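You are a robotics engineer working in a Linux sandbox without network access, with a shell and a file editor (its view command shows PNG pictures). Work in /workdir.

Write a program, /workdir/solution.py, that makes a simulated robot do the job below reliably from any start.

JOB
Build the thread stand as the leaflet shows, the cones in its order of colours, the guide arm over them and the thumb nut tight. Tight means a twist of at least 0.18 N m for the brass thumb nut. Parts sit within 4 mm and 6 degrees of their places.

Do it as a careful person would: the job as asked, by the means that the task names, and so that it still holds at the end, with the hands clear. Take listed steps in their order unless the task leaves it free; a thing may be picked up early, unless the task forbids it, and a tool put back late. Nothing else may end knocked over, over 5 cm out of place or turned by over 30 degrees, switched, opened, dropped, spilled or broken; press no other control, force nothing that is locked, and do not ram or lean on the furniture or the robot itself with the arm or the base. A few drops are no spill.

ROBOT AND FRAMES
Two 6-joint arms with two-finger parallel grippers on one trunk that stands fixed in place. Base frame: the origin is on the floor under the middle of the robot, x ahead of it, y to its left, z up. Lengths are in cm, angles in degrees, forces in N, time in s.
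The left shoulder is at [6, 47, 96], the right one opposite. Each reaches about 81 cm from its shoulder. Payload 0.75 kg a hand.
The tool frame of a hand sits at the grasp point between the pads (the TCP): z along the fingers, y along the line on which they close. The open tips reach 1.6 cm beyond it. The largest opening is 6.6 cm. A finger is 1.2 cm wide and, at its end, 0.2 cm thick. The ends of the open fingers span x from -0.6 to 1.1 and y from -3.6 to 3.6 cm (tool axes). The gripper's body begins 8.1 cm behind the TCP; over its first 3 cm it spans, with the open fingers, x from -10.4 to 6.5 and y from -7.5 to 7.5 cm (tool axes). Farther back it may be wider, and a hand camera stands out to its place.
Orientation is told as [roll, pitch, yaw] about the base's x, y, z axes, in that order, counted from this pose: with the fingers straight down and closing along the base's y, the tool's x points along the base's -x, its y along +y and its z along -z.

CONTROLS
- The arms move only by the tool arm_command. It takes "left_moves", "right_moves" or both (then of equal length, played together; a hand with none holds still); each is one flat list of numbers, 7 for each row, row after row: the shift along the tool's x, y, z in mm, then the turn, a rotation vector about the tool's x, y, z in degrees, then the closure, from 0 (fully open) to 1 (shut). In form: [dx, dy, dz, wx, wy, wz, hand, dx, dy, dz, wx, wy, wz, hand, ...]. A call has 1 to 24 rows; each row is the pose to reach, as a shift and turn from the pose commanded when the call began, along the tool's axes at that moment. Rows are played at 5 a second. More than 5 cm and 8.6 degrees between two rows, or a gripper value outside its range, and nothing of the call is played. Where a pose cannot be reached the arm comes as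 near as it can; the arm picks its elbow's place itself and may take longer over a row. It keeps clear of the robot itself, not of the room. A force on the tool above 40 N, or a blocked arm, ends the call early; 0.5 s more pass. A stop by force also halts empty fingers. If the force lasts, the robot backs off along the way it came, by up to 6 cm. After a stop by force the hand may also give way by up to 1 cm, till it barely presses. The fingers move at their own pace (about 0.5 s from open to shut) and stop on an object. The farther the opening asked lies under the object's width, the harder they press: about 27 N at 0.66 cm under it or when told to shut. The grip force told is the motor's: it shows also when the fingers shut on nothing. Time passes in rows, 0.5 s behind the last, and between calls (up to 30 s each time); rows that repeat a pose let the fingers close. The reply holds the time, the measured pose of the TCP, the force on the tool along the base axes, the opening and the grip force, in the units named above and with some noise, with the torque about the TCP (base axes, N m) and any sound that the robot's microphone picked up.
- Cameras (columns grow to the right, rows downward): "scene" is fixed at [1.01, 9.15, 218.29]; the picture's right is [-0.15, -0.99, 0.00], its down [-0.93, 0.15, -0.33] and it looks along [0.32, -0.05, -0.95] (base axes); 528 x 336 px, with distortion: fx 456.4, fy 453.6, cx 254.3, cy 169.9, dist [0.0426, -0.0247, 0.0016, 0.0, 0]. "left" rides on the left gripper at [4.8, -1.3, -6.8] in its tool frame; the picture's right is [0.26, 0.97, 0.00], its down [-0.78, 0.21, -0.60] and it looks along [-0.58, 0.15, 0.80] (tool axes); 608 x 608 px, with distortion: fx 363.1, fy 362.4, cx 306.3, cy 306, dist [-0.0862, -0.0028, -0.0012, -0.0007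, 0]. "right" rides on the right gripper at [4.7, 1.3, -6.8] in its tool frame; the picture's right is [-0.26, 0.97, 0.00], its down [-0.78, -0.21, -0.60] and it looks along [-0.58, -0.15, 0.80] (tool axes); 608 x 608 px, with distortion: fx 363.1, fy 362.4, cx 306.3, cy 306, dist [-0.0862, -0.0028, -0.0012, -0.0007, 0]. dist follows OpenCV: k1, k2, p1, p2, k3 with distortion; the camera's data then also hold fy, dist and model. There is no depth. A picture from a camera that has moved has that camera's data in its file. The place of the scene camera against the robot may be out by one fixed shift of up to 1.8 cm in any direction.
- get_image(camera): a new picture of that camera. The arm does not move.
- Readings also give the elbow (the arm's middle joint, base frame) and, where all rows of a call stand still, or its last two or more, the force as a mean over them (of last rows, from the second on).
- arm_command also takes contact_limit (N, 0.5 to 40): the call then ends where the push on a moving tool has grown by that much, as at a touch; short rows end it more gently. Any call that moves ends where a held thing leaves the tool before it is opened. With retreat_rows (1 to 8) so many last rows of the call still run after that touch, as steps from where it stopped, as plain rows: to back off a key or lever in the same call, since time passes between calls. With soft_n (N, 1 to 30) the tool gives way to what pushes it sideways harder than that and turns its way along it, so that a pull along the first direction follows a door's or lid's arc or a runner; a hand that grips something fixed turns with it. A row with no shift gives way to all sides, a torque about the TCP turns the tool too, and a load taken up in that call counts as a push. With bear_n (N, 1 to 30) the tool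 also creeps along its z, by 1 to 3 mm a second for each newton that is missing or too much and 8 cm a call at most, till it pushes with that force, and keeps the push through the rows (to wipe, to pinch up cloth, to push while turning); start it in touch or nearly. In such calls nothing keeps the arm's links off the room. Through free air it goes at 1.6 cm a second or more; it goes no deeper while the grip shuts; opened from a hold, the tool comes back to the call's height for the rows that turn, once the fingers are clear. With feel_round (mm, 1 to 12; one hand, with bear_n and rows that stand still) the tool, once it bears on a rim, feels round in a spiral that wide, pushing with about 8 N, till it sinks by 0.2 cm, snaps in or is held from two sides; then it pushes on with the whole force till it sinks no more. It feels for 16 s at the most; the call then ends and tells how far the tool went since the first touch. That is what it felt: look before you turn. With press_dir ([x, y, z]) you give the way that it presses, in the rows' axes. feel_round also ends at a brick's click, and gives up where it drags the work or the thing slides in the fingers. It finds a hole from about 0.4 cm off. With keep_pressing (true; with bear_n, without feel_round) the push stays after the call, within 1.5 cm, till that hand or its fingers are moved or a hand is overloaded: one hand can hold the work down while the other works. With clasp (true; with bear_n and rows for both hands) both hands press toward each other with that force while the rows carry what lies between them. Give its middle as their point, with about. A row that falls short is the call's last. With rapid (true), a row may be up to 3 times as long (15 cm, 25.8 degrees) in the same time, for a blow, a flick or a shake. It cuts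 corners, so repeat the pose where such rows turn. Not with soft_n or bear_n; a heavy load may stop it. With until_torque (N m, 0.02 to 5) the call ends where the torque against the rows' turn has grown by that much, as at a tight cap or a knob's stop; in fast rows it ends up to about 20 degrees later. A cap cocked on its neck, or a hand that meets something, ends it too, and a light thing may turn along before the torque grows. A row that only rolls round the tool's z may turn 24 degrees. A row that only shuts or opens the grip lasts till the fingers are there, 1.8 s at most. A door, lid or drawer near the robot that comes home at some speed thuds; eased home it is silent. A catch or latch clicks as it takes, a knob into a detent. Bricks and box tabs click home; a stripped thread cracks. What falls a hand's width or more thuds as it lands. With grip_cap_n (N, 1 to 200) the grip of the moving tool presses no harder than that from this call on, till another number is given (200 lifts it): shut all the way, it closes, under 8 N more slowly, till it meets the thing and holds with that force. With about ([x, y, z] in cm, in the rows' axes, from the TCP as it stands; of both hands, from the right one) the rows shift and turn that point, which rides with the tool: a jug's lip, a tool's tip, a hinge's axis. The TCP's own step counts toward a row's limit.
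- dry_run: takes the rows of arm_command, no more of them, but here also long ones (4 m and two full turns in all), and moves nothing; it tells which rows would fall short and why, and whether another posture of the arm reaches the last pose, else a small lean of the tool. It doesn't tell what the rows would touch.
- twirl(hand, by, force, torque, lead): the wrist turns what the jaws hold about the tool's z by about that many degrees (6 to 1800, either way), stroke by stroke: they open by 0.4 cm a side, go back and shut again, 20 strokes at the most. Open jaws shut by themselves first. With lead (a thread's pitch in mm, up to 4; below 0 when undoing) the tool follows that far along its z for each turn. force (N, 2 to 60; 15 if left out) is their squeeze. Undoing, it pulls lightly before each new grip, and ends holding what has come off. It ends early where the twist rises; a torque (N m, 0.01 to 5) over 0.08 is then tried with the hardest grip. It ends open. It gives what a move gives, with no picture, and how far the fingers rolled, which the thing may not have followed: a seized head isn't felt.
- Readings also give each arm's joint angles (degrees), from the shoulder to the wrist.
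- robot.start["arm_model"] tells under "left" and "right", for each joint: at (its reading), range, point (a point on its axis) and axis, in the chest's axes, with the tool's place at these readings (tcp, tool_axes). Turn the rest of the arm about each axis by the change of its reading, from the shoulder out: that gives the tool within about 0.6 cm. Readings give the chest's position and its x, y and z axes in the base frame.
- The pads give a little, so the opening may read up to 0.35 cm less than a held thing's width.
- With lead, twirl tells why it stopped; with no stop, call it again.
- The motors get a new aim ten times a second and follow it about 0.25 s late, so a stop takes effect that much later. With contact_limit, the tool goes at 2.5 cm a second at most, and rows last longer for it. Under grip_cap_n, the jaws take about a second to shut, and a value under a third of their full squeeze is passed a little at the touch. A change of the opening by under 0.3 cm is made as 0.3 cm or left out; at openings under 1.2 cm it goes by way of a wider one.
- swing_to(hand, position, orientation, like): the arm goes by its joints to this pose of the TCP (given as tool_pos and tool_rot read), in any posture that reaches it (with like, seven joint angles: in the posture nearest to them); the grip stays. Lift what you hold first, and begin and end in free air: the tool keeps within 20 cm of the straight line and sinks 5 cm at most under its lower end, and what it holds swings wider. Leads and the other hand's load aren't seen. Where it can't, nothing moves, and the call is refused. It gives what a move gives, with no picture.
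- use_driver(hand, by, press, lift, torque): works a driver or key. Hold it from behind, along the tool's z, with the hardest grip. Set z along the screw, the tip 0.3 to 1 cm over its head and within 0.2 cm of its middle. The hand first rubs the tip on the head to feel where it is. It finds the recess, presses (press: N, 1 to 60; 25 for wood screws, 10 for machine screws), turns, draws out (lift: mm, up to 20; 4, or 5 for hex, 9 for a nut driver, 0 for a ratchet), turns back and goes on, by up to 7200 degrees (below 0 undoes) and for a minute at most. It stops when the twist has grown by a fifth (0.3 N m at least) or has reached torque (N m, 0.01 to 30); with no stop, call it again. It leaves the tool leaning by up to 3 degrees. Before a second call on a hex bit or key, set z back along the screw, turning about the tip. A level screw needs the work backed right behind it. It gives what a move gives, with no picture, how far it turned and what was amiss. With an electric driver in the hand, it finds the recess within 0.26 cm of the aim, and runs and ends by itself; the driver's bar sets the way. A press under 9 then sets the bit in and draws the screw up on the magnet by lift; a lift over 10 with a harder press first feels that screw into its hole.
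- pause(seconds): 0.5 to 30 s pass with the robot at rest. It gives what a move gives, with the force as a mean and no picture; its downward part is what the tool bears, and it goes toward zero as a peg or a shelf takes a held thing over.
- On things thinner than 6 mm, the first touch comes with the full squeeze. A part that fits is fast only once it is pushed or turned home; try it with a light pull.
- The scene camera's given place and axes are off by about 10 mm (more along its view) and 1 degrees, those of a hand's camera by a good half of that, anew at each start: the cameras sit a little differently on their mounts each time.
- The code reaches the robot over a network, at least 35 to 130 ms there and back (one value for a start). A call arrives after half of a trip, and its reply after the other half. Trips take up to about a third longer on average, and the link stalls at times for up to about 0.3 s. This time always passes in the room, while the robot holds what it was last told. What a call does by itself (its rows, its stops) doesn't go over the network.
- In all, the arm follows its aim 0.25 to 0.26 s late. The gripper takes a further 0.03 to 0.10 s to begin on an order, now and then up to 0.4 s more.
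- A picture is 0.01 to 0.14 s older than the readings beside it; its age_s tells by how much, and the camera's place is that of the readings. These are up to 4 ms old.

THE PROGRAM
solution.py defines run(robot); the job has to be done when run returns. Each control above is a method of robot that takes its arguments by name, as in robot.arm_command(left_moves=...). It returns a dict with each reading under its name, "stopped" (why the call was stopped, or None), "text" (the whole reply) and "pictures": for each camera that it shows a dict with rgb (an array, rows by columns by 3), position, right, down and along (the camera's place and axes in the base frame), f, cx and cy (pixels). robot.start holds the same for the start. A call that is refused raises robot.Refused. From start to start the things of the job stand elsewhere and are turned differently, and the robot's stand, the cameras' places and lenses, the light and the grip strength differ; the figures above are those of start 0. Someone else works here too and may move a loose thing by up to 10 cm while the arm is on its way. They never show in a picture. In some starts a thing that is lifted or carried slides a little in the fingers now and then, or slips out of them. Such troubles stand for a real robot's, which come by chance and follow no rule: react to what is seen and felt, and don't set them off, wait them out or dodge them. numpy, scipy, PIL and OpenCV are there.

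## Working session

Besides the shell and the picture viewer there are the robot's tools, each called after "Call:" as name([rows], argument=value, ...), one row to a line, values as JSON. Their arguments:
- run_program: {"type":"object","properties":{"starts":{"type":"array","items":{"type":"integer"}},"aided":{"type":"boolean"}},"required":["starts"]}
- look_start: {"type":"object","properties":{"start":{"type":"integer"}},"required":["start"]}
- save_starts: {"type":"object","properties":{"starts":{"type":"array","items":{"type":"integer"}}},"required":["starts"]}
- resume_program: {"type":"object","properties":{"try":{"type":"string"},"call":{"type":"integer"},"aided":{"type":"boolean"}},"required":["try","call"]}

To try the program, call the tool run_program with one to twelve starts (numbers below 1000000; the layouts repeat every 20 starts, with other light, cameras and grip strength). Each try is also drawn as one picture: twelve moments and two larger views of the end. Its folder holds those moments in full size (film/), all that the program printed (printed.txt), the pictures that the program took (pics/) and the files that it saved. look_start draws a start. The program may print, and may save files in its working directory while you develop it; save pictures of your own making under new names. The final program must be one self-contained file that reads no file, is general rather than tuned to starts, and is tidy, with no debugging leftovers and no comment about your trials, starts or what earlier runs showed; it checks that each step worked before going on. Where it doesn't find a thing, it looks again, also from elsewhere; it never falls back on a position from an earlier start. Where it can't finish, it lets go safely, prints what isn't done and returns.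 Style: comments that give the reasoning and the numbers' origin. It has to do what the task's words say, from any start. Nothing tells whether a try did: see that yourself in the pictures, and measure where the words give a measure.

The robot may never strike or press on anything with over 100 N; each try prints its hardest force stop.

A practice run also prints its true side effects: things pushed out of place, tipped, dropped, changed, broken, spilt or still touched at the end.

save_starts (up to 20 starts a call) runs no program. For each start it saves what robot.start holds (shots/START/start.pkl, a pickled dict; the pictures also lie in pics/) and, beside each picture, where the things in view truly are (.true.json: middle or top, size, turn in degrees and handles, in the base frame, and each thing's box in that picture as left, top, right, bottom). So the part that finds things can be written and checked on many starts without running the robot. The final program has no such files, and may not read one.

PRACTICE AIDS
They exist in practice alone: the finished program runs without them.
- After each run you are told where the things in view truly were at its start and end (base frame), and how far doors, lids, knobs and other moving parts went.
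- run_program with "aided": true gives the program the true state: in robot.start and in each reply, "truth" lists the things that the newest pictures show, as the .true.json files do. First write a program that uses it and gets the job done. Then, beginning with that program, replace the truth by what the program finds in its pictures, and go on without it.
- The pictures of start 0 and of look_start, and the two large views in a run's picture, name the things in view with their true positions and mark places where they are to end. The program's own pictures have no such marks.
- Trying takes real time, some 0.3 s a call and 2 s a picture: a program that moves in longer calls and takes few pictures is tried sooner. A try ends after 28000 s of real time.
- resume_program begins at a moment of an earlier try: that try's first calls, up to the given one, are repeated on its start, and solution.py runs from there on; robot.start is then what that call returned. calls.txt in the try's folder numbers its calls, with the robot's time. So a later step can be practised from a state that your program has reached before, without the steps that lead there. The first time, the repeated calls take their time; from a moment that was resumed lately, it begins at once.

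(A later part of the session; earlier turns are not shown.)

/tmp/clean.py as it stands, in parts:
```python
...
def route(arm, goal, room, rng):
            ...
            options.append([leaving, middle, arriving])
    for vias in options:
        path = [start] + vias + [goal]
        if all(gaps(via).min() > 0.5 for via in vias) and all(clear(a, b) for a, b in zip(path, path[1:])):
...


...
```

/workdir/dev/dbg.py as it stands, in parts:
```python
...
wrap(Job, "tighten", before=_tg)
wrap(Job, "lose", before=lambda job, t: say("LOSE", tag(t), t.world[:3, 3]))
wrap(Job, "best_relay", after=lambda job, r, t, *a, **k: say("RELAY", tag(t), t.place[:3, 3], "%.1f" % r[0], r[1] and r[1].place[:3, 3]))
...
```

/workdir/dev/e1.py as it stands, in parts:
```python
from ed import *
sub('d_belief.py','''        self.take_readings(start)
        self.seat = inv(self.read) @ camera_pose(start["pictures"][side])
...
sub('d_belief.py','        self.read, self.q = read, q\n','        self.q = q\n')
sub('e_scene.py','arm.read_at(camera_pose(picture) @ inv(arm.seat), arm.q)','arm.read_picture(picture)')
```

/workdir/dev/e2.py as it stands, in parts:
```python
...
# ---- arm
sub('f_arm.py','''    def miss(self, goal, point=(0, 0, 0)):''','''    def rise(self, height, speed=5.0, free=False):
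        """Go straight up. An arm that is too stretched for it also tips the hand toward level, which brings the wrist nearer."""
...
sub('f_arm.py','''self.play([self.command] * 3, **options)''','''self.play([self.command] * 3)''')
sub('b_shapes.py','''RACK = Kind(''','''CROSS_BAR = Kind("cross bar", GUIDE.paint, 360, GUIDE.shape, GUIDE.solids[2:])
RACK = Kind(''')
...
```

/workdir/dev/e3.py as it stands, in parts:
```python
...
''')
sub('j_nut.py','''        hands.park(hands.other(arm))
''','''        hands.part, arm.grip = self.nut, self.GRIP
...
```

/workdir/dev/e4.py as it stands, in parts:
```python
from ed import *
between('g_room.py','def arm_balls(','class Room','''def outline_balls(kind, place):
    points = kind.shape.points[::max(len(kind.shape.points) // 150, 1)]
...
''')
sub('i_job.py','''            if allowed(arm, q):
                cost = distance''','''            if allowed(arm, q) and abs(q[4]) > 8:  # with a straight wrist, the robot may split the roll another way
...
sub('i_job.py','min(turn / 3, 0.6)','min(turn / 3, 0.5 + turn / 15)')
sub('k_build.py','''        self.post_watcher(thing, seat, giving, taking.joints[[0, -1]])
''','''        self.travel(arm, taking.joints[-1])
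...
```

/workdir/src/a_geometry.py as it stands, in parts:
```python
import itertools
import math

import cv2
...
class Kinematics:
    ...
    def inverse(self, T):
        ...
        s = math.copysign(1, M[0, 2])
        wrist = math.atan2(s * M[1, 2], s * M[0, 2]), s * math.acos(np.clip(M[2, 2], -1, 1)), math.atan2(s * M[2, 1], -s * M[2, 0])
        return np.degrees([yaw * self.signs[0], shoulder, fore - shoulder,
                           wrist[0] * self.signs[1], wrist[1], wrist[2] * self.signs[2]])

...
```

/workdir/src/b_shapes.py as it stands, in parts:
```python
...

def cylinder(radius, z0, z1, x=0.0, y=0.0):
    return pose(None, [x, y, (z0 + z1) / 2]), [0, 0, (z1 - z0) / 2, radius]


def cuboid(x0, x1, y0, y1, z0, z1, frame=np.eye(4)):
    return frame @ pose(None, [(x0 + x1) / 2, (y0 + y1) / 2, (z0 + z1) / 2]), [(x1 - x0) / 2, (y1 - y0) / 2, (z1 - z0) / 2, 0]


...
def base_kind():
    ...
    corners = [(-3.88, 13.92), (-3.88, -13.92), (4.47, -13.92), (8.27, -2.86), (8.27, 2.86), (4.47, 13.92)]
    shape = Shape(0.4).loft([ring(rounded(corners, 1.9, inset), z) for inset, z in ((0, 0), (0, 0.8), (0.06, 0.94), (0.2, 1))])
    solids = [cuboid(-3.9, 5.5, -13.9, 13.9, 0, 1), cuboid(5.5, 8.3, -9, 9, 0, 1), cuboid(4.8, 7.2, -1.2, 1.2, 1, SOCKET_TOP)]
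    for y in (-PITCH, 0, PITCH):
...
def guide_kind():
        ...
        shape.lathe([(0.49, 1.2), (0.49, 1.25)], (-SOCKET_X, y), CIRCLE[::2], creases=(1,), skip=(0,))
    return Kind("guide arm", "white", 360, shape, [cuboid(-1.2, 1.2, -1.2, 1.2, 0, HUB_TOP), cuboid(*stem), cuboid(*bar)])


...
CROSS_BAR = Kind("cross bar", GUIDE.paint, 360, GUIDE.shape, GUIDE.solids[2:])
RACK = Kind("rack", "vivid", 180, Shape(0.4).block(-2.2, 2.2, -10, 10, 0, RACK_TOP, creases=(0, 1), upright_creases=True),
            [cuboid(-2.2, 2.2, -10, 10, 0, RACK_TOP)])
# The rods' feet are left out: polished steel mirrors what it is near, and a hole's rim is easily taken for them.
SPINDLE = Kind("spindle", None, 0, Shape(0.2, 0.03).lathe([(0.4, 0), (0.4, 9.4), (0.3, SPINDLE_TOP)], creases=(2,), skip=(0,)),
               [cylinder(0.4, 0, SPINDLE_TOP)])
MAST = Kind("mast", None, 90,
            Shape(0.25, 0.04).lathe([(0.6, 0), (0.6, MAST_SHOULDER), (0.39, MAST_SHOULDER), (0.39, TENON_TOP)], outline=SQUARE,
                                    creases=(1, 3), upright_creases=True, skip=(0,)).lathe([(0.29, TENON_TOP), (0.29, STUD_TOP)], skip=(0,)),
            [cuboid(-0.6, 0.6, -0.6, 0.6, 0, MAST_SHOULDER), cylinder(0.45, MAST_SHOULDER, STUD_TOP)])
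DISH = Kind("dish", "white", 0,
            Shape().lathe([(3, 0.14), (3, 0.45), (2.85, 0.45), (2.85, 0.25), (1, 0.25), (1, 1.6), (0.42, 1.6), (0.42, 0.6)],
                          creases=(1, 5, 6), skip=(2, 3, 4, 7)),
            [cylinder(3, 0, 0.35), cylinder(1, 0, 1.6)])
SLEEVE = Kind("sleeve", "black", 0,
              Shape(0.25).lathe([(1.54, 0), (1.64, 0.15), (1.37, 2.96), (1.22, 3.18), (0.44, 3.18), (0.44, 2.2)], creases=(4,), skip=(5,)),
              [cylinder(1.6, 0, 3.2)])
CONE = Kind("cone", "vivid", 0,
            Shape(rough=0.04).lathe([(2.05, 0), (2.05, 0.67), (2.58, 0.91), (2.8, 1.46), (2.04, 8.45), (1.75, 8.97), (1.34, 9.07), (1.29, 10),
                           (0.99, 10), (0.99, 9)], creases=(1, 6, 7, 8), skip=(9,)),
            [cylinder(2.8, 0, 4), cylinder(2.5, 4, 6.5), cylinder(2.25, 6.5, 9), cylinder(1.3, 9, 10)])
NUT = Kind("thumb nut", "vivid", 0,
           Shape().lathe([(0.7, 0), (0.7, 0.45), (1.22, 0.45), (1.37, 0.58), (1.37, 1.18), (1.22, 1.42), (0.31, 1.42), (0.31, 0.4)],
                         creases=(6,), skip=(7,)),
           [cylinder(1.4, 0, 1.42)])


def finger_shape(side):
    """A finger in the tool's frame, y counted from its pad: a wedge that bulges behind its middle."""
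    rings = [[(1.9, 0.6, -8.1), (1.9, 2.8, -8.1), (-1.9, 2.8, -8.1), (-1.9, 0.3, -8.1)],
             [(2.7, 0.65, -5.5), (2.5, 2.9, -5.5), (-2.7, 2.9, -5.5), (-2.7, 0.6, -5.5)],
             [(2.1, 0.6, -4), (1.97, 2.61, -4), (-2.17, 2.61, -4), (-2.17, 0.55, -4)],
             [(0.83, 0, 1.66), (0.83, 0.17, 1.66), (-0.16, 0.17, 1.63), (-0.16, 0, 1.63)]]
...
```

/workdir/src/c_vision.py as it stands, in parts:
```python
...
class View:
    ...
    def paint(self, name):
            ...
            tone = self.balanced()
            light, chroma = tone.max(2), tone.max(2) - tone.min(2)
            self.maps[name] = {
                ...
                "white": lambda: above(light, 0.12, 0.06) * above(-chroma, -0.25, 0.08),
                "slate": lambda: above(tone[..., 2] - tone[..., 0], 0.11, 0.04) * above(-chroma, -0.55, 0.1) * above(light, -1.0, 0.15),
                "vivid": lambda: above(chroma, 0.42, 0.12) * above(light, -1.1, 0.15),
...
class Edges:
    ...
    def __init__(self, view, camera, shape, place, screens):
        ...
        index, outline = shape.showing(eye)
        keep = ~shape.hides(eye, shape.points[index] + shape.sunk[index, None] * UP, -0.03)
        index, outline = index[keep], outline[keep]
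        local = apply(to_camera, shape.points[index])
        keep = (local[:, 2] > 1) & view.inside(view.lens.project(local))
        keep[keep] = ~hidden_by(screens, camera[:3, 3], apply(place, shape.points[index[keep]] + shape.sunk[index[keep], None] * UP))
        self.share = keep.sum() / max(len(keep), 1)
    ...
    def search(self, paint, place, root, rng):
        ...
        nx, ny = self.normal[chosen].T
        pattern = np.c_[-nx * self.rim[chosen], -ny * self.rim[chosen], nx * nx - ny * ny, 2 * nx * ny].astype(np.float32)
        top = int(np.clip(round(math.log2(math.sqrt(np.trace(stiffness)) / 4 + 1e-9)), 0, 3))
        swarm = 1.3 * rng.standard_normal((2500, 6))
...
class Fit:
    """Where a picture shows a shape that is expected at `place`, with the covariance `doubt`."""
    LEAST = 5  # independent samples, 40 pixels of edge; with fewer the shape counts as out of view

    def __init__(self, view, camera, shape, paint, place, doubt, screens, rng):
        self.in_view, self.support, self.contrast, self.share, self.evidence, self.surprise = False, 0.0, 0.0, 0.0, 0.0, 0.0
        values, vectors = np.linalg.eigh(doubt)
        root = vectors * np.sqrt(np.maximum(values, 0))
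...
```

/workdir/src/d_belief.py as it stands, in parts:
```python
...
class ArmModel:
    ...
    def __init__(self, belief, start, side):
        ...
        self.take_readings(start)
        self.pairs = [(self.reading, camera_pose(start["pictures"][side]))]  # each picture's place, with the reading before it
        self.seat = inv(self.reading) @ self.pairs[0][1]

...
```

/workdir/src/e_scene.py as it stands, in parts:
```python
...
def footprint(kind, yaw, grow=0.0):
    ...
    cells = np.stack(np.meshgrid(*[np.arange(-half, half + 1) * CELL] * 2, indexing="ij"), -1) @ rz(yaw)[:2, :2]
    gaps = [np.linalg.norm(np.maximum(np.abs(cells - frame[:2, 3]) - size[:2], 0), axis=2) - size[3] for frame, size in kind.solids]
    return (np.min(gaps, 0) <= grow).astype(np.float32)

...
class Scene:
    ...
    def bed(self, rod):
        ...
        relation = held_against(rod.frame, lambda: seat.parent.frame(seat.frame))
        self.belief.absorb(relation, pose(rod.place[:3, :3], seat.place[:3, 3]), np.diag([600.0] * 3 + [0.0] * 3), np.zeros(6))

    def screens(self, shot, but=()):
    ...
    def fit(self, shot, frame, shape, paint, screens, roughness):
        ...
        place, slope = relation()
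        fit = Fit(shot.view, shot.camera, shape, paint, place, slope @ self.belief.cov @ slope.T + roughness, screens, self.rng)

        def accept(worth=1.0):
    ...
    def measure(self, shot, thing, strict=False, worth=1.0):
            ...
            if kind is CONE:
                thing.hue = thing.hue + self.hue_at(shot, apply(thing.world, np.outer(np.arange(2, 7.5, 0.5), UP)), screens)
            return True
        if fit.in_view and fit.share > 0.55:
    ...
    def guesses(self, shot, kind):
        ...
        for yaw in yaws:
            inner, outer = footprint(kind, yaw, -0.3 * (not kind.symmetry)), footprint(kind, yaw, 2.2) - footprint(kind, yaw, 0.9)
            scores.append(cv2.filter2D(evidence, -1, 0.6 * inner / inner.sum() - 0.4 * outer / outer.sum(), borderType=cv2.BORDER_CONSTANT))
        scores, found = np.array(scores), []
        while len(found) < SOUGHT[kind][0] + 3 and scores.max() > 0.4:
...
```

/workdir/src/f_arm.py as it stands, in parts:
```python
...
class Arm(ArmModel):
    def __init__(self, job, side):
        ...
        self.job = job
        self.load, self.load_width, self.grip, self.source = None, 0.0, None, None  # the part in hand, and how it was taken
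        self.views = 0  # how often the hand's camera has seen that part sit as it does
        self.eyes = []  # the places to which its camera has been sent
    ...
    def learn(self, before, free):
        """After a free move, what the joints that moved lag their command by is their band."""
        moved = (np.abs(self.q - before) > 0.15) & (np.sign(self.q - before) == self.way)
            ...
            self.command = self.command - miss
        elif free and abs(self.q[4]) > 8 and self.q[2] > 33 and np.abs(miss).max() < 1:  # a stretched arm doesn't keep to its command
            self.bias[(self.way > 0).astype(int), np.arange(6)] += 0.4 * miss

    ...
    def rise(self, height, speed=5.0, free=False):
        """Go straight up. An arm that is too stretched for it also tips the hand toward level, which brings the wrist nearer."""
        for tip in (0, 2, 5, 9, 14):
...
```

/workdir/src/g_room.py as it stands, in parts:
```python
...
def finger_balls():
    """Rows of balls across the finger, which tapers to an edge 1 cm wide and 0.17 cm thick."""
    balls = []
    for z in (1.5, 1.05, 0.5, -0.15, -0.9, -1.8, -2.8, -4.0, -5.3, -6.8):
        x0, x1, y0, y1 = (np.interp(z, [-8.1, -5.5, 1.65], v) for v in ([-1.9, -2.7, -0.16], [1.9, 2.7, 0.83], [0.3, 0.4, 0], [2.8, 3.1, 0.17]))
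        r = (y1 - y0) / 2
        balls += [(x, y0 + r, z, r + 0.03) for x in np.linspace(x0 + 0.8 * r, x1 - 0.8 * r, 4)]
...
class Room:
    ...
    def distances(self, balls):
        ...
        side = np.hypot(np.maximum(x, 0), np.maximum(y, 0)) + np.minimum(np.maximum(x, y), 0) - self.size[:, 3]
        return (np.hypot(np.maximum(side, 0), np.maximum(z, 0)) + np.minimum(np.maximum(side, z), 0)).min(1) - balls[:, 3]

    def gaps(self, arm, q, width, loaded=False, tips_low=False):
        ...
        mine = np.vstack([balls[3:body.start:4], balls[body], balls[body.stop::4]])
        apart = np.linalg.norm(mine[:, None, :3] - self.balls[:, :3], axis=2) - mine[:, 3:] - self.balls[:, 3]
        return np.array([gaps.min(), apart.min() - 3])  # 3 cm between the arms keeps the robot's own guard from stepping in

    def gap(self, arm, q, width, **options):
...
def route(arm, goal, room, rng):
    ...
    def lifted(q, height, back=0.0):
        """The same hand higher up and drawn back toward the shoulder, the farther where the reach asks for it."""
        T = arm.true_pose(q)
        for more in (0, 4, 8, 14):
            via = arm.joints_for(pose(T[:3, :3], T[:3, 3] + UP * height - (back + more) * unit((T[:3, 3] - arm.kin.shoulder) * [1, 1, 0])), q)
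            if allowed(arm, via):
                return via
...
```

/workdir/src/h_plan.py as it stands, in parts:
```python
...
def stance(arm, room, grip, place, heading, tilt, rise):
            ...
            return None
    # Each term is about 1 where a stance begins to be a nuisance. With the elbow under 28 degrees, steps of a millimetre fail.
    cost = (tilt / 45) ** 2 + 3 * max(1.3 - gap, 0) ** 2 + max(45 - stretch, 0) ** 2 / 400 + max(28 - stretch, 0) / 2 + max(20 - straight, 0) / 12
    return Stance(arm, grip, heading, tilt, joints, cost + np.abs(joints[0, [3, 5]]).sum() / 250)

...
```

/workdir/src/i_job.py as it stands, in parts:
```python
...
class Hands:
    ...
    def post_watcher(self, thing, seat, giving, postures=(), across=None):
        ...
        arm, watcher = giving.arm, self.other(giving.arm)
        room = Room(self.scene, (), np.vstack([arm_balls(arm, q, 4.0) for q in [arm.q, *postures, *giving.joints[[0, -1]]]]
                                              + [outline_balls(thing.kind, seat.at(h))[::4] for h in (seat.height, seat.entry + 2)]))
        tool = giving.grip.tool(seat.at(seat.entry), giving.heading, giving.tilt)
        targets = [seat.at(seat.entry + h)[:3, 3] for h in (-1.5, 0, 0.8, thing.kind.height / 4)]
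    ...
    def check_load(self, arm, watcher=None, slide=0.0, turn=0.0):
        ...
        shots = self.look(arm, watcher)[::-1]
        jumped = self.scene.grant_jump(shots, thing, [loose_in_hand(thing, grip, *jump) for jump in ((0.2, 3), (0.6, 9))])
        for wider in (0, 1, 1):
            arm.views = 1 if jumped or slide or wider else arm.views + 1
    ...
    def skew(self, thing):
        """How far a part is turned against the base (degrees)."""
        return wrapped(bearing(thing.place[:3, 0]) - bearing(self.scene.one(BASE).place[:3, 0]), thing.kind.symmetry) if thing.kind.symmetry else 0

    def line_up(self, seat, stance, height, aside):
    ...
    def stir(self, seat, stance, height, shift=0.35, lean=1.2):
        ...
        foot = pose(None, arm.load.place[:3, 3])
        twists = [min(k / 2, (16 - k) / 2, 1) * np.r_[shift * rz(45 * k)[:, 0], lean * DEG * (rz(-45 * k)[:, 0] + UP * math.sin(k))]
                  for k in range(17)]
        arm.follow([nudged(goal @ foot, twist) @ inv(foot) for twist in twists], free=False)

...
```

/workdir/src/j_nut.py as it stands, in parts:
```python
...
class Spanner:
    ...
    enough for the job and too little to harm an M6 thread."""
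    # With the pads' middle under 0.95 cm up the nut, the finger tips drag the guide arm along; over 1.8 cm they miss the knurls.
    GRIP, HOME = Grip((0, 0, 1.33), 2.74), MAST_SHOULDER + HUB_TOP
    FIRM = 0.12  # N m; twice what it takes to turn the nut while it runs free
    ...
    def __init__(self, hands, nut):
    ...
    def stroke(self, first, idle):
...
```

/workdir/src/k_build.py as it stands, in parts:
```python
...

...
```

```bash
cd /workdir; cp -r src /tmp/src_before_wrap; cat > /tmp/e.py <<'E'
from ed import *
sub('a_geometry.py','''import itertools
import math
''','''"""Builds the thread stand as its leaflet shows.

The arms are soft and their readings are degrees off, while the parts fit within a millimetre. So the two hand
cameras fit outline models of the parts to their pictures, and one Kalman filter learns from these fits both
where the things are and how the arms err. One hand carries a part while the other one's camera watches it meet
its seat from the side. Each step is checked in a picture; after any trouble the hands are emptied, the bench is
seen afresh and the step begins again.

The file runs from the bottom layer up: geometry, shapes, pictures, belief, scene, arm, clearance, planning,
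skills, the thumb nut, and the job.
"""
import itertools
import math
''')
sub('a_geometry.py','''        wrist = math.atan2(s * M[1, 2], s * M[0, 2]), s * math.acos(np.clip(M[2, 2], -1, 1)), math.atan2(s * M[2, 1], -s * M[2, 0])
''','''        wrist = (math.atan2(s * M[1, 2], s * M[0, 2]), s * math.acos(np.clip(M[2, 2], -1, 1)),
                 math.atan2(s * M[2, 1], -s * M[2, 0]))
''')
sub('b_shapes.py','''    return frame @ pose(None, [(x0 + x1) / 2, (y0 + y1) / 2, (z0 + z1) / 2]), [(x1 - x0) / 2, (y1 - y0) / 2, (z1 - z0) / 2, 0]
''','''    middle = [(x0 + x1) / 2, (y0 + y1) / 2, (z0 + z1) / 2]
    return frame @ pose(None, middle), [(x1 - x0) / 2, (y1 - y0) / 2, (z1 - z0) / 2, 0]
''')
sub('b_shapes.py','''def cylinder(radius, z0, z1, x=0.0, y=0.0):
''','''def cylinder(radius, z0, z1, x=0.0, y=0.0):
    """A solid is the pose of its middle and its half sizes: x, y and z, and a radius that rounds it off."""
''')
sub('b_shapes.py','''    shape = Shape(0.4).loft([ring(rounded(corners, 1.9, inset), z) for inset, z in ((0, 0), (0, 0.8), (0.06, 0.94), (0.2, 1))])
''','''    plate = [ring(rounded(corners, 1.9, inset), z) for inset, z in ((0, 0), (0, 0.8), (0.06, 0.94), (0.2, 1))]
    shape = Shape(0.4).loft(plate)
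''')
sub('b_shapes.py','''    return Kind("guide arm", "white", 360, shape, [cuboid(-1.2, 1.2, -1.2, 1.2, 0, HUB_TOP), cuboid(*stem), cuboid(*bar)])
''','''    solids = [cuboid(-1.2, 1.2, -1.2, 1.2, 0, HUB_TOP), cuboid(*stem), cuboid(*bar)]
    return Kind("guide arm", "white", 360, shape, solids)
''')
between('b_shapes.py','RACK = Kind("rack"','def finger_shape','''RACK = Kind("rack", "vivid", 180,
            Shape(0.4).block(-2.2, 2.2, -10, 10, 0, RACK_TOP, creases=(0, 1), upright_creases=True),
            [cuboid(-2.2, 2.2, -10, 10, 0, RACK_TOP)])
# The rods' feet are left out: polished steel mirrors what it is near, and a hole's rim is easily taken for them.
SPINDLE = Kind("spindle", None, 0,
               Shape(0.2, 0.03).lathe([(0.4, 0), (0.4, 9.4), (0.3, SPINDLE_TOP)], creases=(2,), skip=(0,)),
               [cylinder(0.4, 0, SPINDLE_TOP)])
MAST = Kind("mast", None, 90,
            Shape(0.25, 0.04).lathe([(0.6, 0), (0.6, MAST_SHOULDER), (0.39, MAST_SHOULDER), (0.39, TENON_TOP)],
                                    outline=SQUARE, creases=(1, 3), upright_creases=True, skip=(0,))
                             .lathe([(0.29, TENON_TOP), (0.29, STUD_TOP)], skip=(0,)),
            [cuboid(-0.6, 0.6, -0.6, 0.6, 0, MAST_SHOULDER), cylinder(0.45, MAST_SHOULDER, STUD_TOP)])
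DISH = Kind("dish", "white", 0,
            Shape().lathe([(3, 0.14), (3, 0.45), (2.85, 0.45), (2.85, 0.25), (1, 0.25), (1, 1.6), (0.42, 1.6),
                           (0.42, 0.6)], creases=(1, 5, 6), skip=(2, 3, 4, 7)),
            [cylinder(3, 0, 0.35), cylinder(1, 0, 1.6)])
SLEEVE = Kind("sleeve", "black", 0,
              Shape(0.25).lathe([(1.54, 0), (1.64, 0.15), (1.37, 2.96), (1.22, 3.18), (0.44, 3.18), (0.44, 2.2)],
                                creases=(4,), skip=(5,)),
              [cylinder(1.6, 0, 3.2)])
CONE = Kind("cone", "vivid", 0,
            Shape(rough=0.04).lathe([(2.05, 0), (2.05, 0.67), (2.58, 0.91), (2.8, 1.46), (2.04, 8.45), (1.75, 8.97),
                                     (1.34, 9.07), (1.29, 10), (0.99, 10), (0.99, 9)], creases=(1, 6, 7, 8), skip=(9,)),
            [cylinder(2.8, 0, 4), cylinder(2.5, 4, 6.5), cylinder(2.25, 6.5, 9), cylinder(1.3, 9, 10)])
NUT = Kind("thumb nut", "vivid", 0,
           Shape().lathe([(0.7, 0), (0.7, 0.45), (1.22, 0.45), (1.37, 0.58), (1.37, 1.18), (1.22, 1.42), (0.31, 1.42),
                          (0.31, 0.4)], creases=(6,), skip=(7,)),
           [cylinder(1.4, 0, 1.42)])


''')
sub('c_vision.py','''"slate": lambda: above(tone[..., 2] - tone[..., 0], 0.11, 0.04) * above(-chroma, -0.55, 0.1) * above(light, -1.0, 0.15),''','''"slate": lambda: above(blue, 0.11, 0.04) * above(-chroma, -0.55, 0.1) * above(light, -1.0, 0.15),''')
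sub('c_vision.py','''light, chroma = tone.max(2), tone.max(2) - tone.min(2)''','''light, chroma, blue = tone.max(2), tone.max(2) - tone.min(2), tone[..., 2] - tone[..., 0]''')
sub('c_vision.py','''        keep = ~shape.hides(eye, shape.points[index] + shape.sunk[index, None] * UP, -0.03)
''','''        mouths = shape.points + shape.sunk[:, None] * UP
        keep = ~shape.hides(eye, mouths[index], -0.03)
''')
sub('c_vision.py','''apply(place, shape.points[index[keep]] + shape.sunk[index[keep], None] * UP))''','''apply(place, mouths[index[keep]]))''')
sub('c_vision.py','''        pattern = np.c_[-nx * self.rim[chosen], -ny * self.rim[chosen], nx * nx - ny * ny, 2 * nx * ny].astype(np.float32)
''','''        rim = self.rim[chosen]
        pattern = np.c_[-nx * rim, -ny * rim, nx * nx - ny * ny, 2 * nx * ny].astype(np.float32)
''')
sub('c_vision.py','''        self.in_view, self.support, self.contrast, self.share, self.evidence, self.surprise = False, 0.0, 0.0, 0.0, 0.0, 0.0
''','''        self.in_view = False
        self.support = self.contrast = self.share = self.evidence = self.surprise = 0.0
''')
sub('c_vision.py','''    """Where a picture shows a shape that is expected at `place`, with the covariance `doubt`."""
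''','''    """Where a picture shows a shape that is expected at `place`, with the covariance `doubt`.

    From 0 to 1: `share` of its edges is in view, `support` of those lies on edges of the picture, and `contrast`
    of its rim parts its colour class from another. `blur` is the doubt in pixels, and `surprise` how many
    standard deviations from the expected place the shape was found."""
''')
sub('d_belief.py','''        self.pairs = [(self.reading, camera_pose(start["pictures"][side]))]  # each picture's place, with the reading before it
''','''        self.pairs = [(self.reading, camera_pose(start["pictures"][side]))]  # a reading and its picture's place
''')
sub('e_scene.py','''    gaps = [np.linalg.norm(np.maximum(np.abs(cells - frame[:2, 3]) - size[:2], 0), axis=2) - size[3] for frame''','''    gaps = [np.linalg.norm(np.maximum(np.abs(cells - frame[:2, 3]) - size[:2], 0), axis=2) - size[3]
            for frame''')
sub('e_scene.py','''        self.belief.absorb(relation, pose(rod.place[:3, :3], seat.place[:3, 3]), np.diag([600.0] * 3 + [0.0] * 3), np.zeros(6))
''','''        information = np.diag([600.0] * 3 + [0.0] * 3)  # within 0.04 cm, the play; nothing is said of its lean
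        self.belief.absorb(relation, pose(rod.place[:3, :3], seat.place[:3, 3]), information, np.zeros(6))
''')
sub('e_scene.py','''        fit = Fit(shot.view, shot.camera, shape, paint, place, slope @ self.belief.cov @ slope.T + roughness, screens, self.rng)
''','''        doubt = slope @ self.belief.cov @ slope.T + roughness
        fit = Fit(shot.view, shot.camera, shape, paint, place, doubt, screens, self.rng)
''')
sub('e_scene.py','''                thing.hue = thing.hue + self.hue_at(shot, apply(thing.world, np.outer(np.arange(2, 7.5, 0.5), UP)), screens)
''','''                thread = apply(thing.world, np.outer(np.arange(2, 7.5, 0.5), UP))
                thing.hue = thing.hue + self.hue_at(shot, thread, screens)
''')
sub('e_scene.py','''            inner, outer = footprint(kind, yaw, -0.3 * (not kind.symmetry)), footprint(kind, yaw, 2.2) - footprint(kind, yaw, 0.9)
            scores.append(cv2.filter2D(evidence, -1, 0.6 * inner / inner.sum() - 0.4 * outer / outer.sum(), borderType=cv2.BORDER_CONSTANT))
''','''            inner = footprint(kind, yaw, -0.3 * (not kind.symmetry))
            outer = footprint(kind, yaw, 2.2) - footprint(kind, yaw, 0.9)
            template = 0.6 * inner / inner.sum() - 0.4 * outer / outer.sum()
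            scores.append(cv2.filter2D(evidence, -1, template, borderType=cv2.BORDER_CONSTANT))
''')
sub('f_arm.py','''        self.load, self.load_width, self.grip, self.source = None, 0.0, None, None  # the part in hand, and how it was taken
''','''        self.load, self.load_width = None, 0.0  # the part in hand, and the opening at which it was gripped
        self.grip, self.source = None, None  # how that part was taken, and from which seat
''')
sub('f_arm.py','''        elif free and abs(self.q[4]) > 8 and self.q[2] > 33 and np.abs(miss).max() < 1:  # a stretched arm doesn't keep to its command
''','''        elif free and abs(self.q[4]) > 8 and self.q[2] > 33 and np.abs(miss).max() < 1:
''')
sub('f_arm.py','''        """After a free move, what the joints that moved lag their command by is their band."""''','''        """After a free move, what the joints that moved lag their command by is their band. That doesn't hold
        for a straight wrist or a stretched arm, which the robot may set otherwise than was meant."""''')
sub('f_arm.py','''        """Go straight up. An arm that is too stretched for it also tips the hand toward level, which brings the wrist nearer."""''','''        """Go straight up. An arm that is too stretched for it tips the hand, which brings the wrist nearer."""''')
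sub('g_room.py','''        x0, x1, y0, y1 = (np.interp(z, [-8.1, -5.5, 1.65], v) for v in ([-1.9, -2.7, -0.16], [1.9, 2.7, 0.83], [0.3, 0.4, 0], [2.8, 3.1, 0.17]))
''','''        x0, x1, y0, y1 = (np.interp(z, [-8.1, -5.5, 1.65], side) for side in sides)
''')
sub('g_room.py','''    balls = []
    for z in (1.5''','''    balls, sides = [], ([-1.9, -2.7, -0.16], [1.9, 2.7, 0.83], [0.3, 0.4, 0], [2.8, 3.1, 0.17])
    for z in (1.5''')
sub('g_room.py','''        return (np.hypot(np.maximum(side, 0), np.maximum(z, 0)) + np.minimum(np.maximum(side, z), 0)).min(1) - balls[:, 3]
''','''        to_solids = np.hypot(np.maximum(side, 0), np.maximum(z, 0)) + np.minimum(np.maximum(side, z), 0)
        return to_solids.min(1) - balls[:, 3]
''')
sub('g_room.py','''        apart = np.linalg.norm(mine[:, None, :3] - self.balls[:, :3], axis=2) - mine[:, 3:] - self.balls[:, 3]
        return np.array([gaps.min(), apart.min() - 3])  # 3 cm between the arms keeps the robot's own guard from stepping in
''','''        between = np.linalg.norm(mine[:, None, :3] - self.balls[:, :3], axis=2) - mine[:, 3:] - self.balls[:, 3]
        return np.array([gaps.min(), between.min() - 3])  # 3 cm keep the robot's own guard from stepping in
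''')
sub('g_room.py','''            via = arm.joints_for(pose(T[:3, :3], T[:3, 3] + UP * height - (back + more) * unit((T[:3, 3] - arm.kin.shoulder) * [1, 1, 0])), q)
''','''            via = arm.joints_for(pose(T[:3, :3], T[:3, 3] + UP * height - (back + more) * outward), q)
''')
sub('g_room.py','''        T = arm.true_pose(q)
        for more''','''        T = arm.true_pose(q)
        outward = unit((T[:3, 3] - arm.kin.shoulder) * [1, 1, 0])
        for more''')
sub('h_plan.py','''    # Each term is about 1 where a stance begins to be a nuisance. With the elbow under 28 degrees, steps of a millimetre fail.
    cost = (tilt / 45) ** 2 + 3 * max(1.3 - gap, 0) ** 2 + max(45 - stretch, 0) ** 2 / 400 + max(28 - stretch, 0) / 2 + max(20 - straight, 0) / 12
''','''    # Each term is about 1 where a stance begins to be a nuisance. An elbow under 28 degrees can't make fine steps.
    cost = (tilt / 45) ** 2 + 3 * max(1.3 - gap, 0) ** 2 + max(20 - straight, 0) / 12
    cost += max(45 - stretch, 0) ** 2 / 400 + max(28 - stretch, 0) / 2
''')
sub('i_job.py','''        room = Room(self.scene, (), np.vstack([arm_balls(arm, q, 4.0) for q in [arm.q, *postures, *giving.joints[[0, -1]]]]
                                              + [outline_balls(thing.kind, seat.at(h))[::4] for h in (seat.height, seat.entry + 2)]))
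''','''        balls = [arm_balls(arm, q, 4.0) for q in [arm.q, *postures, *giving.joints[[0, -1]]]]
        balls += [outline_balls(thing.kind, seat.at(height))[::4] for height in (seat.height, seat.entry + 2)]
        room = Room(self.scene, (), np.vstack(balls))
''')
sub('i_job.py','''        jumped = self.scene.grant_jump(shots, thing, [loose_in_hand(thing, grip, *jump) for jump in ((0.2, 3), (0.6, 9))])
''','''        jumps = [loose_in_hand(thing, grip, *jump) for jump in ((0.2, 3), (0.6, 9))]
        jumped = self.scene.grant_jump(shots, thing, jumps)
''')
sub('i_job.py','''        return wrapped(bearing(thing.place[:3, 0]) - bearing(self.scene.one(BASE).place[:3, 0]), thing.kind.symmetry) if thing.kind.symmetry else 0
''','''        turn = bearing(thing.place[:3, 0]) - bearing(self.scene.one(BASE).place[:3, 0])
        return wrapped(turn, thing.kind.symmetry) if thing.kind.symmetry else 0
''')
sub('i_job.py','''        twists = [min(k / 2, (16 - k) / 2, 1) * np.r_[shift * rz(45 * k)[:, 0], lean * DEG * (rz(-45 * k)[:, 0] + UP * math.sin(k))]
                  for k in range(17)]
''','''        twists = [np.r_[shift * rz(45 * k)[:, 0], lean * DEG * (rz(-45 * k)[:, 0] + UP * math.sin(k))]
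                  * min(k / 2, (16 - k) / 2, 1) for k in range(17)]
''')
sub('j_nut.py','''    # With the pads' middle under 0.95 cm up the nut, the finger tips drag the guide arm along; over 1.8 cm they miss the knurls.
''','''    # With the pads' middle under 0.95 cm up the nut, the finger tips drag the guide arm along; over 1.8 cm they
    # miss the knurls.
''')
sub('j_nut.py','''        """Choose the arm and tilt for a wide swing with little tilt, and mark the headings along it at which the twist is read."""''','''        """Choose the arm for a wide swing with little tilt, and mark the headings at which the twist is read."""''')
sub('j_nut.py','''        # The twist swings up and down with the knurls every 30 degrees, so it takes four readings 14 degrees apart to tell it.
''','''        # The twist rises and falls with the knurls every 30 degrees, so it takes four readings 14 degrees apart.
''')
sub('j_nut.py','''        """Grip at a mark and turn till the swing ends, the nut stands or it is lost. Gives the last four twists if they are firm."""''','''        """Grip at a mark and turn till the swing ends, the nut stands or it is lost.
        Gives the last four twists if they are firm, else none."""''')
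sub('j_nut.py','''            # The thread keeps the highest twist that it has had. A single reading may be 0.04 N m off, so a fifth of them have to vouch for it.
''','''            # The thread keeps the highest twist that it has had. A single reading may be 0.04 N m off, so a fifth
            # of them have to vouch for it.
''')
sub('k_build.py','''                self.look_at(self.arms[0], [apply(scene.one(LEAFLET).place @ LEAFLET_FACE, [0, 10.5, 5])], distances=(35,), anew=True)
''','''                drawing = apply(scene.one(LEAFLET).place @ LEAFLET_FACE, [0, 10.5, 5])
                self.look_at(self.arms[0], [drawing], distances=(35,), anew=True)
''')
sub('k_build.py','''            shot = self.look_at(arm, [apply(rack.place, [0, y, 11]) for y in (-7, 7)], distances=(30,), across=rack.place[:3, 1], anew=True)
''','''            over_ends = [apply(rack.place, [0, y, 11]) for y in (-7, 7)]
            shot = self.look_at(arm, over_ends, distances=(30,), across=rack.place[:3, 1], anew=True)
''')
sub('k_build.py','''        for arm in 2 * sorted(self.arms, key=lambda arm: np.linalg.norm(near - arm.kin.shoulder)) if near is not None else ():
''','''        arms = [] if near is None else sorted(self.arms, key=lambda arm: np.linalg.norm(near - arm.kin.shoulder))
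        for arm in 2 * arms:
''')
sub('k_build.py','''            return [Seat(base, pose(None, [*spot, 0]), height, BOSS_TOP if kind is SPINDLE else SOCKET_TOP) for spot in spots]
''','''            entry = BOSS_TOP if kind is SPINDLE else SOCKET_TOP
            return [Seat(base, pose(None, [*spot, 0]), height, entry) for spot in spots]
''')
sub('k_build.py','''        """Places on the bench where a part fits with 1.5 cm to spare; those that are near midway and have 3 cm come first."""
        kind, room = thing.kind, Room(self.scene, [thing], to_come=[*reserved, *[(k, place) for k in STEPS for place in self.nominal(k)]])
        on_the_bench = cv2.morphologyEx(self.scene.bare.astype(np.uint8), cv2.MORPH_CLOSE, np.ones((5, 5))) & (GRID[..., 0] > 26)
''','''        """Places on the bench where a part has 1.5 cm to spare; first those that are near midway and have 3 cm."""
        stand = [(kind, place) for kind in STEPS for place in self.nominal(kind)]
        kind, room = thing.kind, Room(self.scene, [thing], to_come=[*reserved, *stand])
        bare = cv2.morphologyEx(self.scene.bare.astype(np.uint8), cv2.MORPH_CLOSE, np.ones((5, 5)))
        on_the_bench = bare & (GRID[..., 0] > 26)  # nearer than that, the robot's grey stand may pass for bench
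''')
sub('k_build.py','''        """The first of the seats that a part can be brought to as it now sits between the pads, and the stance for it."""''','''        """The first of the seats that a part can be brought to as it now sits in the hand, and the stance for it."""''')
sub('k_build.py','''            option = best_stance(arm, self.room_at(seat), thing.kind, arm.grip, seat.place, tilt, max(hover(thing.kind, arm.grip), clearing(seat)))
''','''            rise = max(hover(thing.kind, arm.grip), clearing(seat))
            option = best_stance(arm, self.room_at(seat), thing.kind, arm.grip, seat.place, tilt, rise)
''')
sub('k_build.py','''        if np.linalg.norm(foot[:2]) > (1.0 if thing.kind in RODS else 0.35) or not -0.7 < foot[2] - seat.height < 0.3 or lean > 5:
''','''        beside = np.linalg.norm(foot[:2]) > (1.0 if thing.kind in RODS else 0.35)
        if beside or not -0.7 < foot[2] - seat.height < 0.3 or lean > 5:
''')
sub('k_build.py','''        """A part that slips out right over the seat it came from or goes to is caught by it, which is yet to be seen."""''','''        """A part that slips out right over a seat may be caught by it, which is yet to be seen."""''')
sub('k_build.py','''        """The last resort for a part that can't be made out or set upright: lower it onto a bare spot as it hangs, and open."""''','''        """The last resort for a part that can't be made out or set upright: lower it to the bench as it hangs."""''')
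sub('k_build.py','''            if all(allowed(arm, q) and room.gap(arm, q, arm.grip.width + SLACK, loaded=True, tips_low=True) > 0.3 for q in (low, high)):
''','''            if all(allowed(arm, q) and room.gap(arm, q, arm.grip.width + SLACK, loaded=True, tips_low=True) > 0.3
                   for q in (low, high)):
''')
sub('k_build.py','''        taking, giving = {thing: self.taking(thing) for thing in parts}, {seat: self.giving(kind, seat) for seat in seats}
''','''        taking = {thing: self.taking(thing) for thing in parts}
        giving = {seat: self.giving(kind, seat) for seat in seats}
''')
sub('k_build.py','''        thing, seat = max(deal, key=lambda pair: (carries[pair][2].cost if carries[pair][2] else -1 - (not taking[pair[0]])))
''','''        hardship = {pair: carries[pair][2].cost if carries[pair][2] else -1 - (not taking[pair[0]]) for pair in deal}
        thing, seat = max(deal, key=hardship.get)
''')
sub('k_build.py','''        """Move a loose part that keeps the fingers from this one or from its seat, else one that is in the way midway."""''','''        """Move a loose part that keeps the fingers from this one or its seat, else one that is in the way midway."""''')
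sub('k_build.py','''                to_come = [(k, place) for k in earlier + [thing.kind] * (STEPS[thing.kind][0] is BOSSES) for place in self.nominal(k)]
''','''                standing = earlier + [thing.kind] * (STEPS[thing.kind][0] is BOSSES)
                to_come = [(k, place) for k in standing for place in self.nominal(k)]
''')
sub('k_build.py','''                right += np.linalg.norm(foot - seat.height * UP) < 0.4 and max(lean, abs(self.skew(self.occupant(seat)))) < 6
''','''                turn = max(lean, abs(self.skew(self.occupant(seat))))
                right += np.linalg.norm(foot - seat.height * UP) < 0.4 and turn < 6
''')
sub('k_build.py','''                self.look_at(arm, [apply(self.scene.one(BASE).place, [2, 0, z]) for z in (3, 22)], distances=(36,), dips=(25, 40))
''','''                stand = [apply(self.scene.one(BASE).place, [2, 0, z]) for z in (3, 22)]
                self.look_at(arm, stand, distances=(36,), dips=(25, 40))
''')
E
cat dev/ed.py; cd dev; ./py /tmp/e.py; cd ..; for f in src/*.py; do awk -v f=$f 'length>120 {print f":"NR": "$0}' $f; done | cut -c5-
```

```text
def sub(f,a,b,n=1):
    p='/workdir/src/'+f if f[1]=='_' else '/workdir/dev/'+f
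    s=open(p).read(); assert s.count(a)>=1,(f,a); assert n==0 or s.count(a)==n,(f,a,s.count(a)); open(p,'w').write(s.replace(a,b))
def between(f,a,b,new):
    """replace from the start of a up to (not including) b"""
    p='/workdir/src/'+f; s=open(p).read(); i=s.index(a); j=s.index(b,i+1) if b else len(s); open(p,'w').write(s[:i]+new+s[j:])
b_shapes.py:135:     solids = [cuboid(-3.9, 5.5, -13.9, 13.9, 0, 1), cuboid(5.5, 8.3, -9, 9, 0, 1), cuboid(4.8, 7.2, -1.2, 1.2, 1, SOCKET_TOP)]
b_shapes.py:137:         shape.lathe([(1.4, 1), (1.2, BOSS_TOP), (0.54, BOSS_TOP), (0.43, 3.1), (0.43, 2.2)], (0, y), creases=(0, 1, 3), skip=(4,))
e_scene.py:8: SOUGHT = {BASE: (1, 1.0), RACK: (1, 2.2), CONE: (3, 4.0), DISH: (3, 0.5), SLEEVE: (3, 1.6), GUIDE: (1, 0.8), NUT: (1, 0.9)}
e_scene.py:65:         return [thing for thing in self.all(kind) if (thing.misses or thing.sightings < 2) and not thing.seat and not thing.holder]
e_scene.py:175:             if any(new.support > 0.5 and (new.evidence > 1.2 * old.evidence + 1.5 or old.surprise > 4) for old, new in zip(best, wider)):
e_scene.py:239:         known = [(thing.kind.shape, thing.world, 0.3) for thing in self.things if thing.seat or thing.holder or not thing.misses]
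f_arm.py:53:         count = max(np.linalg.norm(twist[:3]) / shift, np.linalg.norm(twist[3:]) / (turn * DEG), np.abs(end - start).max() / (2.5 * turn))
f_arm.py:176:             reply = self.job.call("swing_to", hand=self.side, position=T[:3, 3].tolist(), orientation=to_rpy(T[:3, :3]).tolist(),
g_room.py:8:     rows = [np.linspace(a + inset, b - inset, math.ceil((b - a - 2 * inset) / inset - 1e-6) + 1) for a, b in zip(low, high)]
g_room.py:126:             needed = [tight - 0.25 * np.abs(tight) + 0.25 * np.linalg.norm(corners(q) - end, axis=1).max() - 0.05 for end, tight in ends]
h_plan.py:31:     MAST: [Grip((0, 0, 17.6), 1.2, 0), Grip((0, 0, 20.1), 0.78, 0, 0.5)] + [Grip((0, 0, 21.7), 0.58, f, 2.0) for f in (30, 45, 60)],
h_plan.py:106:     pairs = [(taking[key].cost + giving[key].cost + key[1].cost, taking[key], giving[key]) for key in taking if key in giving]
h_plan.py:126:         return all(allowed(arm, q) and q[2] > 28 and abs(q[4]) > 14 and room.gap(arm, q, grip.width + SLACK) > 1 for q in joints)
i_job.py:7: LOOKOUTS = [(33, 8, 34, -10, -8), (36, 10, 30, -12, 20), (28, 24, 32, -40, 5), (32, 27, 36, 5, -12), (48, 30, 35, 0, -5),
i_job.py:87:     def viewpoints(self, arm, targets, room, screens, across=None, distances=(19, 25, 33), dips=(12, 25, 40, 60), anew=False):
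i_job.py:213:             if any([self.scene.measure(shot, thing, worth=arm.views ** -2.0 if shot.arm is arm else 1.0) for shot in jumped or shots]):
j_nut.py:22:         options = [(sweep(arm, room, self.GRIP, nut.seat.at(self.HOME), tilt), arm, tilt) for arm in hands.arms for tilt in TILTS]
j_nut.py:24:                    if len(headings) > 4 and stance(arm, room, self.GRIP, nut.place, np.median(headings), tilt, hover(NUT, self.GRIP))]
k_build.py:60:             supports = [self.scene.fit(shot, end.linked, MAST.shape, None, self.scene.screens(shot), IN_A_HOLE)[0].support for end in ends]
k_build.py:104:             return [Seat(self.occupant(seat), np.eye(4), height - PLATE_TOP, SPINDLE_TOP) for seat in self.seats[SPINDLE]]
k_build.py:283:         parts = [thing for thing in scene.all(kind) if thing.seat not in self.seats[kind] and thing not in scene.strays(kind)]
k_build.py:286:         carries = {(thing, seat): best_carry(taking[thing], giving[seat]) for thing in parts for seat in seats if self.suits(thing, seat)}
k_build.py:290:         deals = [[pair for pair in zip(order, seats) if pair in carries] for order in itertools.permutations(parts + [None] * len(seats), len(seats))]
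```

```bash
cd /workdir; cat > /tmp/e.py <<'E'
from ed import *
sub('k_build.py','''# nearer than that, the robot's grey stand may pass for bench''','''# and well back from its front edge''')
sub('b_shapes.py','''cuboid(5.5, 8.3, -9, 9, 0, 1), cuboid(4.8''','''cuboid(5.5, 8.3, -9, 9, 0, 1),
              cuboid(4.8''')
sub('b_shapes.py','''(0.43, 2.2)], (0, y), creases=(0, 1, 3), skip=(4,))''','''(0.43, 2.2)], (0, y),
                    creases=(0, 1, 3), skip=(4,))''')
sub('e_scene.py','''SLEEVE: (3, 1.6), GUIDE: (1, 0.8), NUT: (1, 0.9)}''','''SLEEVE: (3, 1.6),
          GUIDE: (1, 0.8), NUT: (1, 0.9)}''')
sub('e_scene.py','''        return [thing for thing in self.all(kind) if (thing.misses''','''        return [thing for thing in self.all(kind)
                if (thing.misses''')
sub('e_scene.py','''or old.surprise > 4) for old, new in zip(best, wider)):''','''or old.surprise > 4)
                   for old, new in zip(best, wider)):''')
sub('e_scene.py','''for thing in self.things if thing.seat or thing.holder or not thing.misses]''','''for thing in self.things
                 if thing.seat or thing.holder or not thing.misses]''')
sub('f_arm.py','''(turn * DEG), np.abs(end - start).max() / (2.5 * turn))''','''(turn * DEG),
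                    np.abs(end - start).max() / (2.5 * turn))''')
sub('f_arm.py','''position=T[:3, 3].tolist(), orientation=to_rpy(T[:3, :3]).tolist(),
                                  like=''','''position=T[:3, 3].tolist(),
                                  orientation=to_rpy(T[:3, :3]).tolist(), like=''')
sub('g_room.py','''1e-6) + 1) for a, b in zip(low, high)]''','''1e-6) + 1)
            for a, b in zip(low, high)]''')
sub('g_room.py','''.max() - 0.05 for end, tight in ends]''','''.max() - 0.05
                      for end, tight in ends]''')
sub('h_plan.py','''0.78, 0, 0.5)] + [Grip((0, 0, 21.7)''','''0.78, 0, 0.5)]
    + [Grip((0, 0, 21.7)''')
sub('h_plan.py','''taking[key], giving[key]) for key in taking''','''taking[key], giving[key])
             for key in taking''')
sub('h_plan.py','''grip.width + SLACK) > 1 for q in joints)''','''grip.width + SLACK) > 1
                   for q in joints)''')
sub('i_job.py','''(32, 27, 36, 5, -12), (48, 30, 35, 0, -5),
            (50''','''(32, 27, 36, 5, -12),
            (48, 30, 35, 0, -5), (50''')
sub('i_job.py','''distances=(19, 25, 33), dips=(12, 25, 40, 60), anew=False):''','''distances=(19, 25, 33), dips=(12, 25, 40, 60),
                   anew=False):''')
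sub('i_job.py','''else 1.0) for shot in jumped or shots]):''','''else 1.0)
                    for shot in jumped or shots]):''')
sub('j_nut.py','''tilt), arm, tilt) for arm in hands.arms for tilt in TILTS]''','''tilt), arm, tilt)
                   for arm in hands.arms for tilt in TILTS]''')
sub('j_nut.py','''in options
                   if len(headings) > 4 and stance(''','''in options if len(headings) > 4
                   and stance(''')
sub('k_build.py','''IN_A_HOLE)[0].support for end in ends]''','''IN_A_HOLE)[0].support
                        for end in ends]''')
sub('k_build.py','''SPINDLE_TOP) for seat in self.seats[SPINDLE]]''','''SPINDLE_TOP)
                    for seat in self.seats[SPINDLE]]''')
sub('k_build.py','''scene.all(kind) if thing.seat not in self.seats[kind] and''','''scene.all(kind)
                 if thing.seat not in self.seats[kind] and''')
sub('k_build.py','''giving[seat]) for thing in parts for seat in seats if self.suits''','''giving[seat])
                   for thing in parts for seat in seats if self.suits''')
sub('k_build.py','''if pair in carries] for order in itertools''','''if pair in carries]
                 for order in itertools''')
E
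cd dev; ./py /tmp/e.py; cd ..; for f in src/*.py; do awk -v f=$f 'length>120 {print f":"NR": "$0}' $f; done; cat src/*.py > /tmp/clean.py; python -m py_compile /tmp/clean.py; diff <(cat /tmp/src_before_wrap/*.py) /tmp/clean.py | grep -c '^[<>]'; sed -n 1,200p dev/sim.py; cat dev/smoke.py
```

```text
src/k_build.py:60:             supports = [self.scene.fit(shot, end.linked, MAST.shape, None, self.scene.screens(shot), IN_A_HOLE)[0].support
272
"""Planner-only simulation from a post-survey checkpoint. usage: sim.py seed0 seed1 [layouts]; seed 0 = no perturbation"""
from lib import *
CK={int(d.split('start')[1])%20:os.path.basename(d)+'/ck_spindle.pkl' for d in sorted(glob.glob('/workdir/runs/028_*')+glob.glob('/workdir/runs/030_*'))}
OUT=[]; G={}
import lib
def print(*a): OUT.append(" ".join(map(str,a)))
lib.print=print
def _play(s,commands):
    s.command=commands[-1]; q=s.q
    for _ in range(3): q=s.command-s.band(q,s.way)
    s.q=q; s.width=s.grip.width-0.1 if s.closure>0.99 else s.opening
def _swing(s,q,splits=3): s.command,s.way=s.swing_command(q,s.q); s.q=q; s.synced=True
Arm.play,Arm.swing,Arm.learn=_play,_swing,lambda *a:None
Arm.settle=lambda s,goal,*a,**k: s.line(goal)
class FS: pass
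def _look(job,*arms):
    f=FS(); f.seen=set(job.scene.things)
    for t in job.scene.things:
        t.sightings+=1
        if t in G.get('moved',{}): t.place=G['moved'].pop(t)
        t.misses=0
    return [f]
Hands.look=_look; Hands.check_load=lambda *a,**k:None; Hands.blind_side=lambda *a: np.array([.01,0,0])
def disturb(job,thing):
    rng=G['rng']
    for _ in range(200):
        p=pose(None,rz(rng.uniform(0,360))[:,0]*rng.uniform(3,10))@thing.place@pose(rz(rng.uniform(-20,20)))
        pts=apply(p,thing.kind.shape.points[::3])
        if pts[:,0].min()>24.5 and pts[:,1].max()<36 and pts[:,1].min()>-42 and Room(job.scene,[thing]).distances(np.c_[pts,np.zeros(len(pts))]).min()>1.0:
            G['moved']={thing:p}; print('MOVED',thing.kind.name,thing.place[:2,3].round(),p[:2,3].round()); return
_take=Hands.take
def take(job,thing,st):
    if not thing.seat:
        G['n']-=1
        if G['n']==0: disturb(job,thing)
    G['takes']+=1; G['worst']=max(G['worst'],st.cost); _take(job,thing,st)
Hands.take=take
_put=Hands.put
def put(job,seat,st):
    G['worst']=max(G['worst'],st.cost)
    if not seat.parent: print('relay',st.arm.load.kind.name,seat.place[:2,3].round())
    if not job.watcher and seat.parent: print('unwatched',st.arm.load.kind.name)
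    return _put(job,seat,st)
Hands.put=put
def sim(layout,seed):
    job,=unpickle(CK[layout]); OUT.clear(); t0=time.process_time()
    G.update(rng=np.random.default_rng(100*seed+layout),takes=0,worst=0,moved={}); G['n']=G['rng'].integers(1,12) if seed else -1
    if seed:
        for a in job.arms: a.errors[a.ZEROS]+=G['rng'].normal(0,[.7,.7,.7,2,2,2])
    ok='ok  '
    try:
        for kind in STEPS: job.install(kind)
        Spanner(job,job.scene.one(NUT))
    except Trouble as t: ok='FAIL'; print(t)
    msgs=[m for i,m in enumerate(OUT) if m not in OUT[:i]]
    sys.stdout.write('%s L%d s%d takes %d worst %.1f cpu %.0f | %s\n'%(ok,layout,seed,G['takes'],G['worst'],time.process_time()-t0,'; '.join(msgs))); sys.stdout.flush()
    return job
if __name__=='__main__':
    for seed in range(int(sys.argv[1]),int(sys.argv[2])):
        for layout in list(map(int,sys.argv[3:])) or range(20): sim(layout,seed)
from s6 import *
for tag in sys.argv[1:]:
    t=time.time(); log=load(tag)
    for sc,shot in replay(tag,32): pass
    tp=truth_places(log[0][2]['truth']); B=[p for k,p in tp if k is BASE][0]; G=B@inv(sc.one(BASE).place); out=[]
    for th in sc.things:
        e=min(np.linalg.norm((G@th.place)[:3,3]-p[:3,3]) for k,p in tp if k is th.kind); out.append('%s%d/%d:%.2f'%(th.kind.name[:2],th.sightings,th.misses,e))
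    print(tag,'%.0fs'%(time.time()-t),sc.leaflet_hues is not None,' '.join(out),flush=True)
```

```bash
cd /workdir; cat > /tmp/e.py <<'E'
from ed import *
between('k_build.py','''            over_ends = ''','''            if shot and max(supports)''','''            over_ends = [apply(rack.place, [0, y, 11]) for y in (-7, 7)]
            shot = self.look_at(arm, over_ends, distances=(30,), across=rack.place[:3, 1], anew=True)
            if not shot:
                continue
            ends = [Seat(rack, pose(None, [0, way * RACK_MAST, 0]), RACK_FLOOR) for way in (1, -1)]
            screens = self.scene.screens(shot)
            supports = [self.scene.fit(shot, end.linked, MAST.shape, None, screens, IN_A_HOLE)[0].support
                        for end in ends]
''')
sub('k_build.py','if shot and max(supports)','if max(supports)')
sub('k_build.py','''        job.build()
    except Trouble as trouble:
''','''        job.build()
    except Exception as trouble:  # whatever it was, no part may be left hanging in a hand
''')
sub('dbg.py','''wrap(Job, "lose",''','''_build = Job.build
def _b(job):
    try: _build(job)
    except Trouble: raise
    except Exception as e:
        say("CRASH", repr(e), " < ".join("%s:%d" % (f.name, f.lineno) for f in traceback.extract_tb(e.__traceback__)[::-1] if f.name != "g")); raise
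Job.build = _b
wrap(Job, "lose",''')
E
cd dev; ./py /tmp/e.py; (./py sim.py 0 1 7 > /tmp/s1.txt 2>&1 &) ; ./py sim.py 0 1 3; sleep 20; cat /tmp/s1.txt; ./py smoke.py 030_start117 2>&1 | tail -3; cd ..; cat src/*.py > solution.py; python -m py_compile solution.py; wc solution.py; grep -nE "truth|dbg|pickle|open\(" solution.py
```

```text
ok   L3 s0 takes 15 worst 2.9 cpu 53 | 
ok   L7 s0 takes 16 worst 1.4 cpu 63 | relay dish [30.  2.]
030_start117 25s True ba13/0:0.00 co8/0:0.01 co8/0:0.06 di7/0:0.02 di5/0:0.05 sl5/0:0.05 sl5/0:0.03 sl5/0:0.03 th4/0:0.05 le12/0:0.08 co5/0:0.12 di6/0:0.02 ra8/0:0.04 gu7/0:0.02
  2567  16212 132927 solution.py
```

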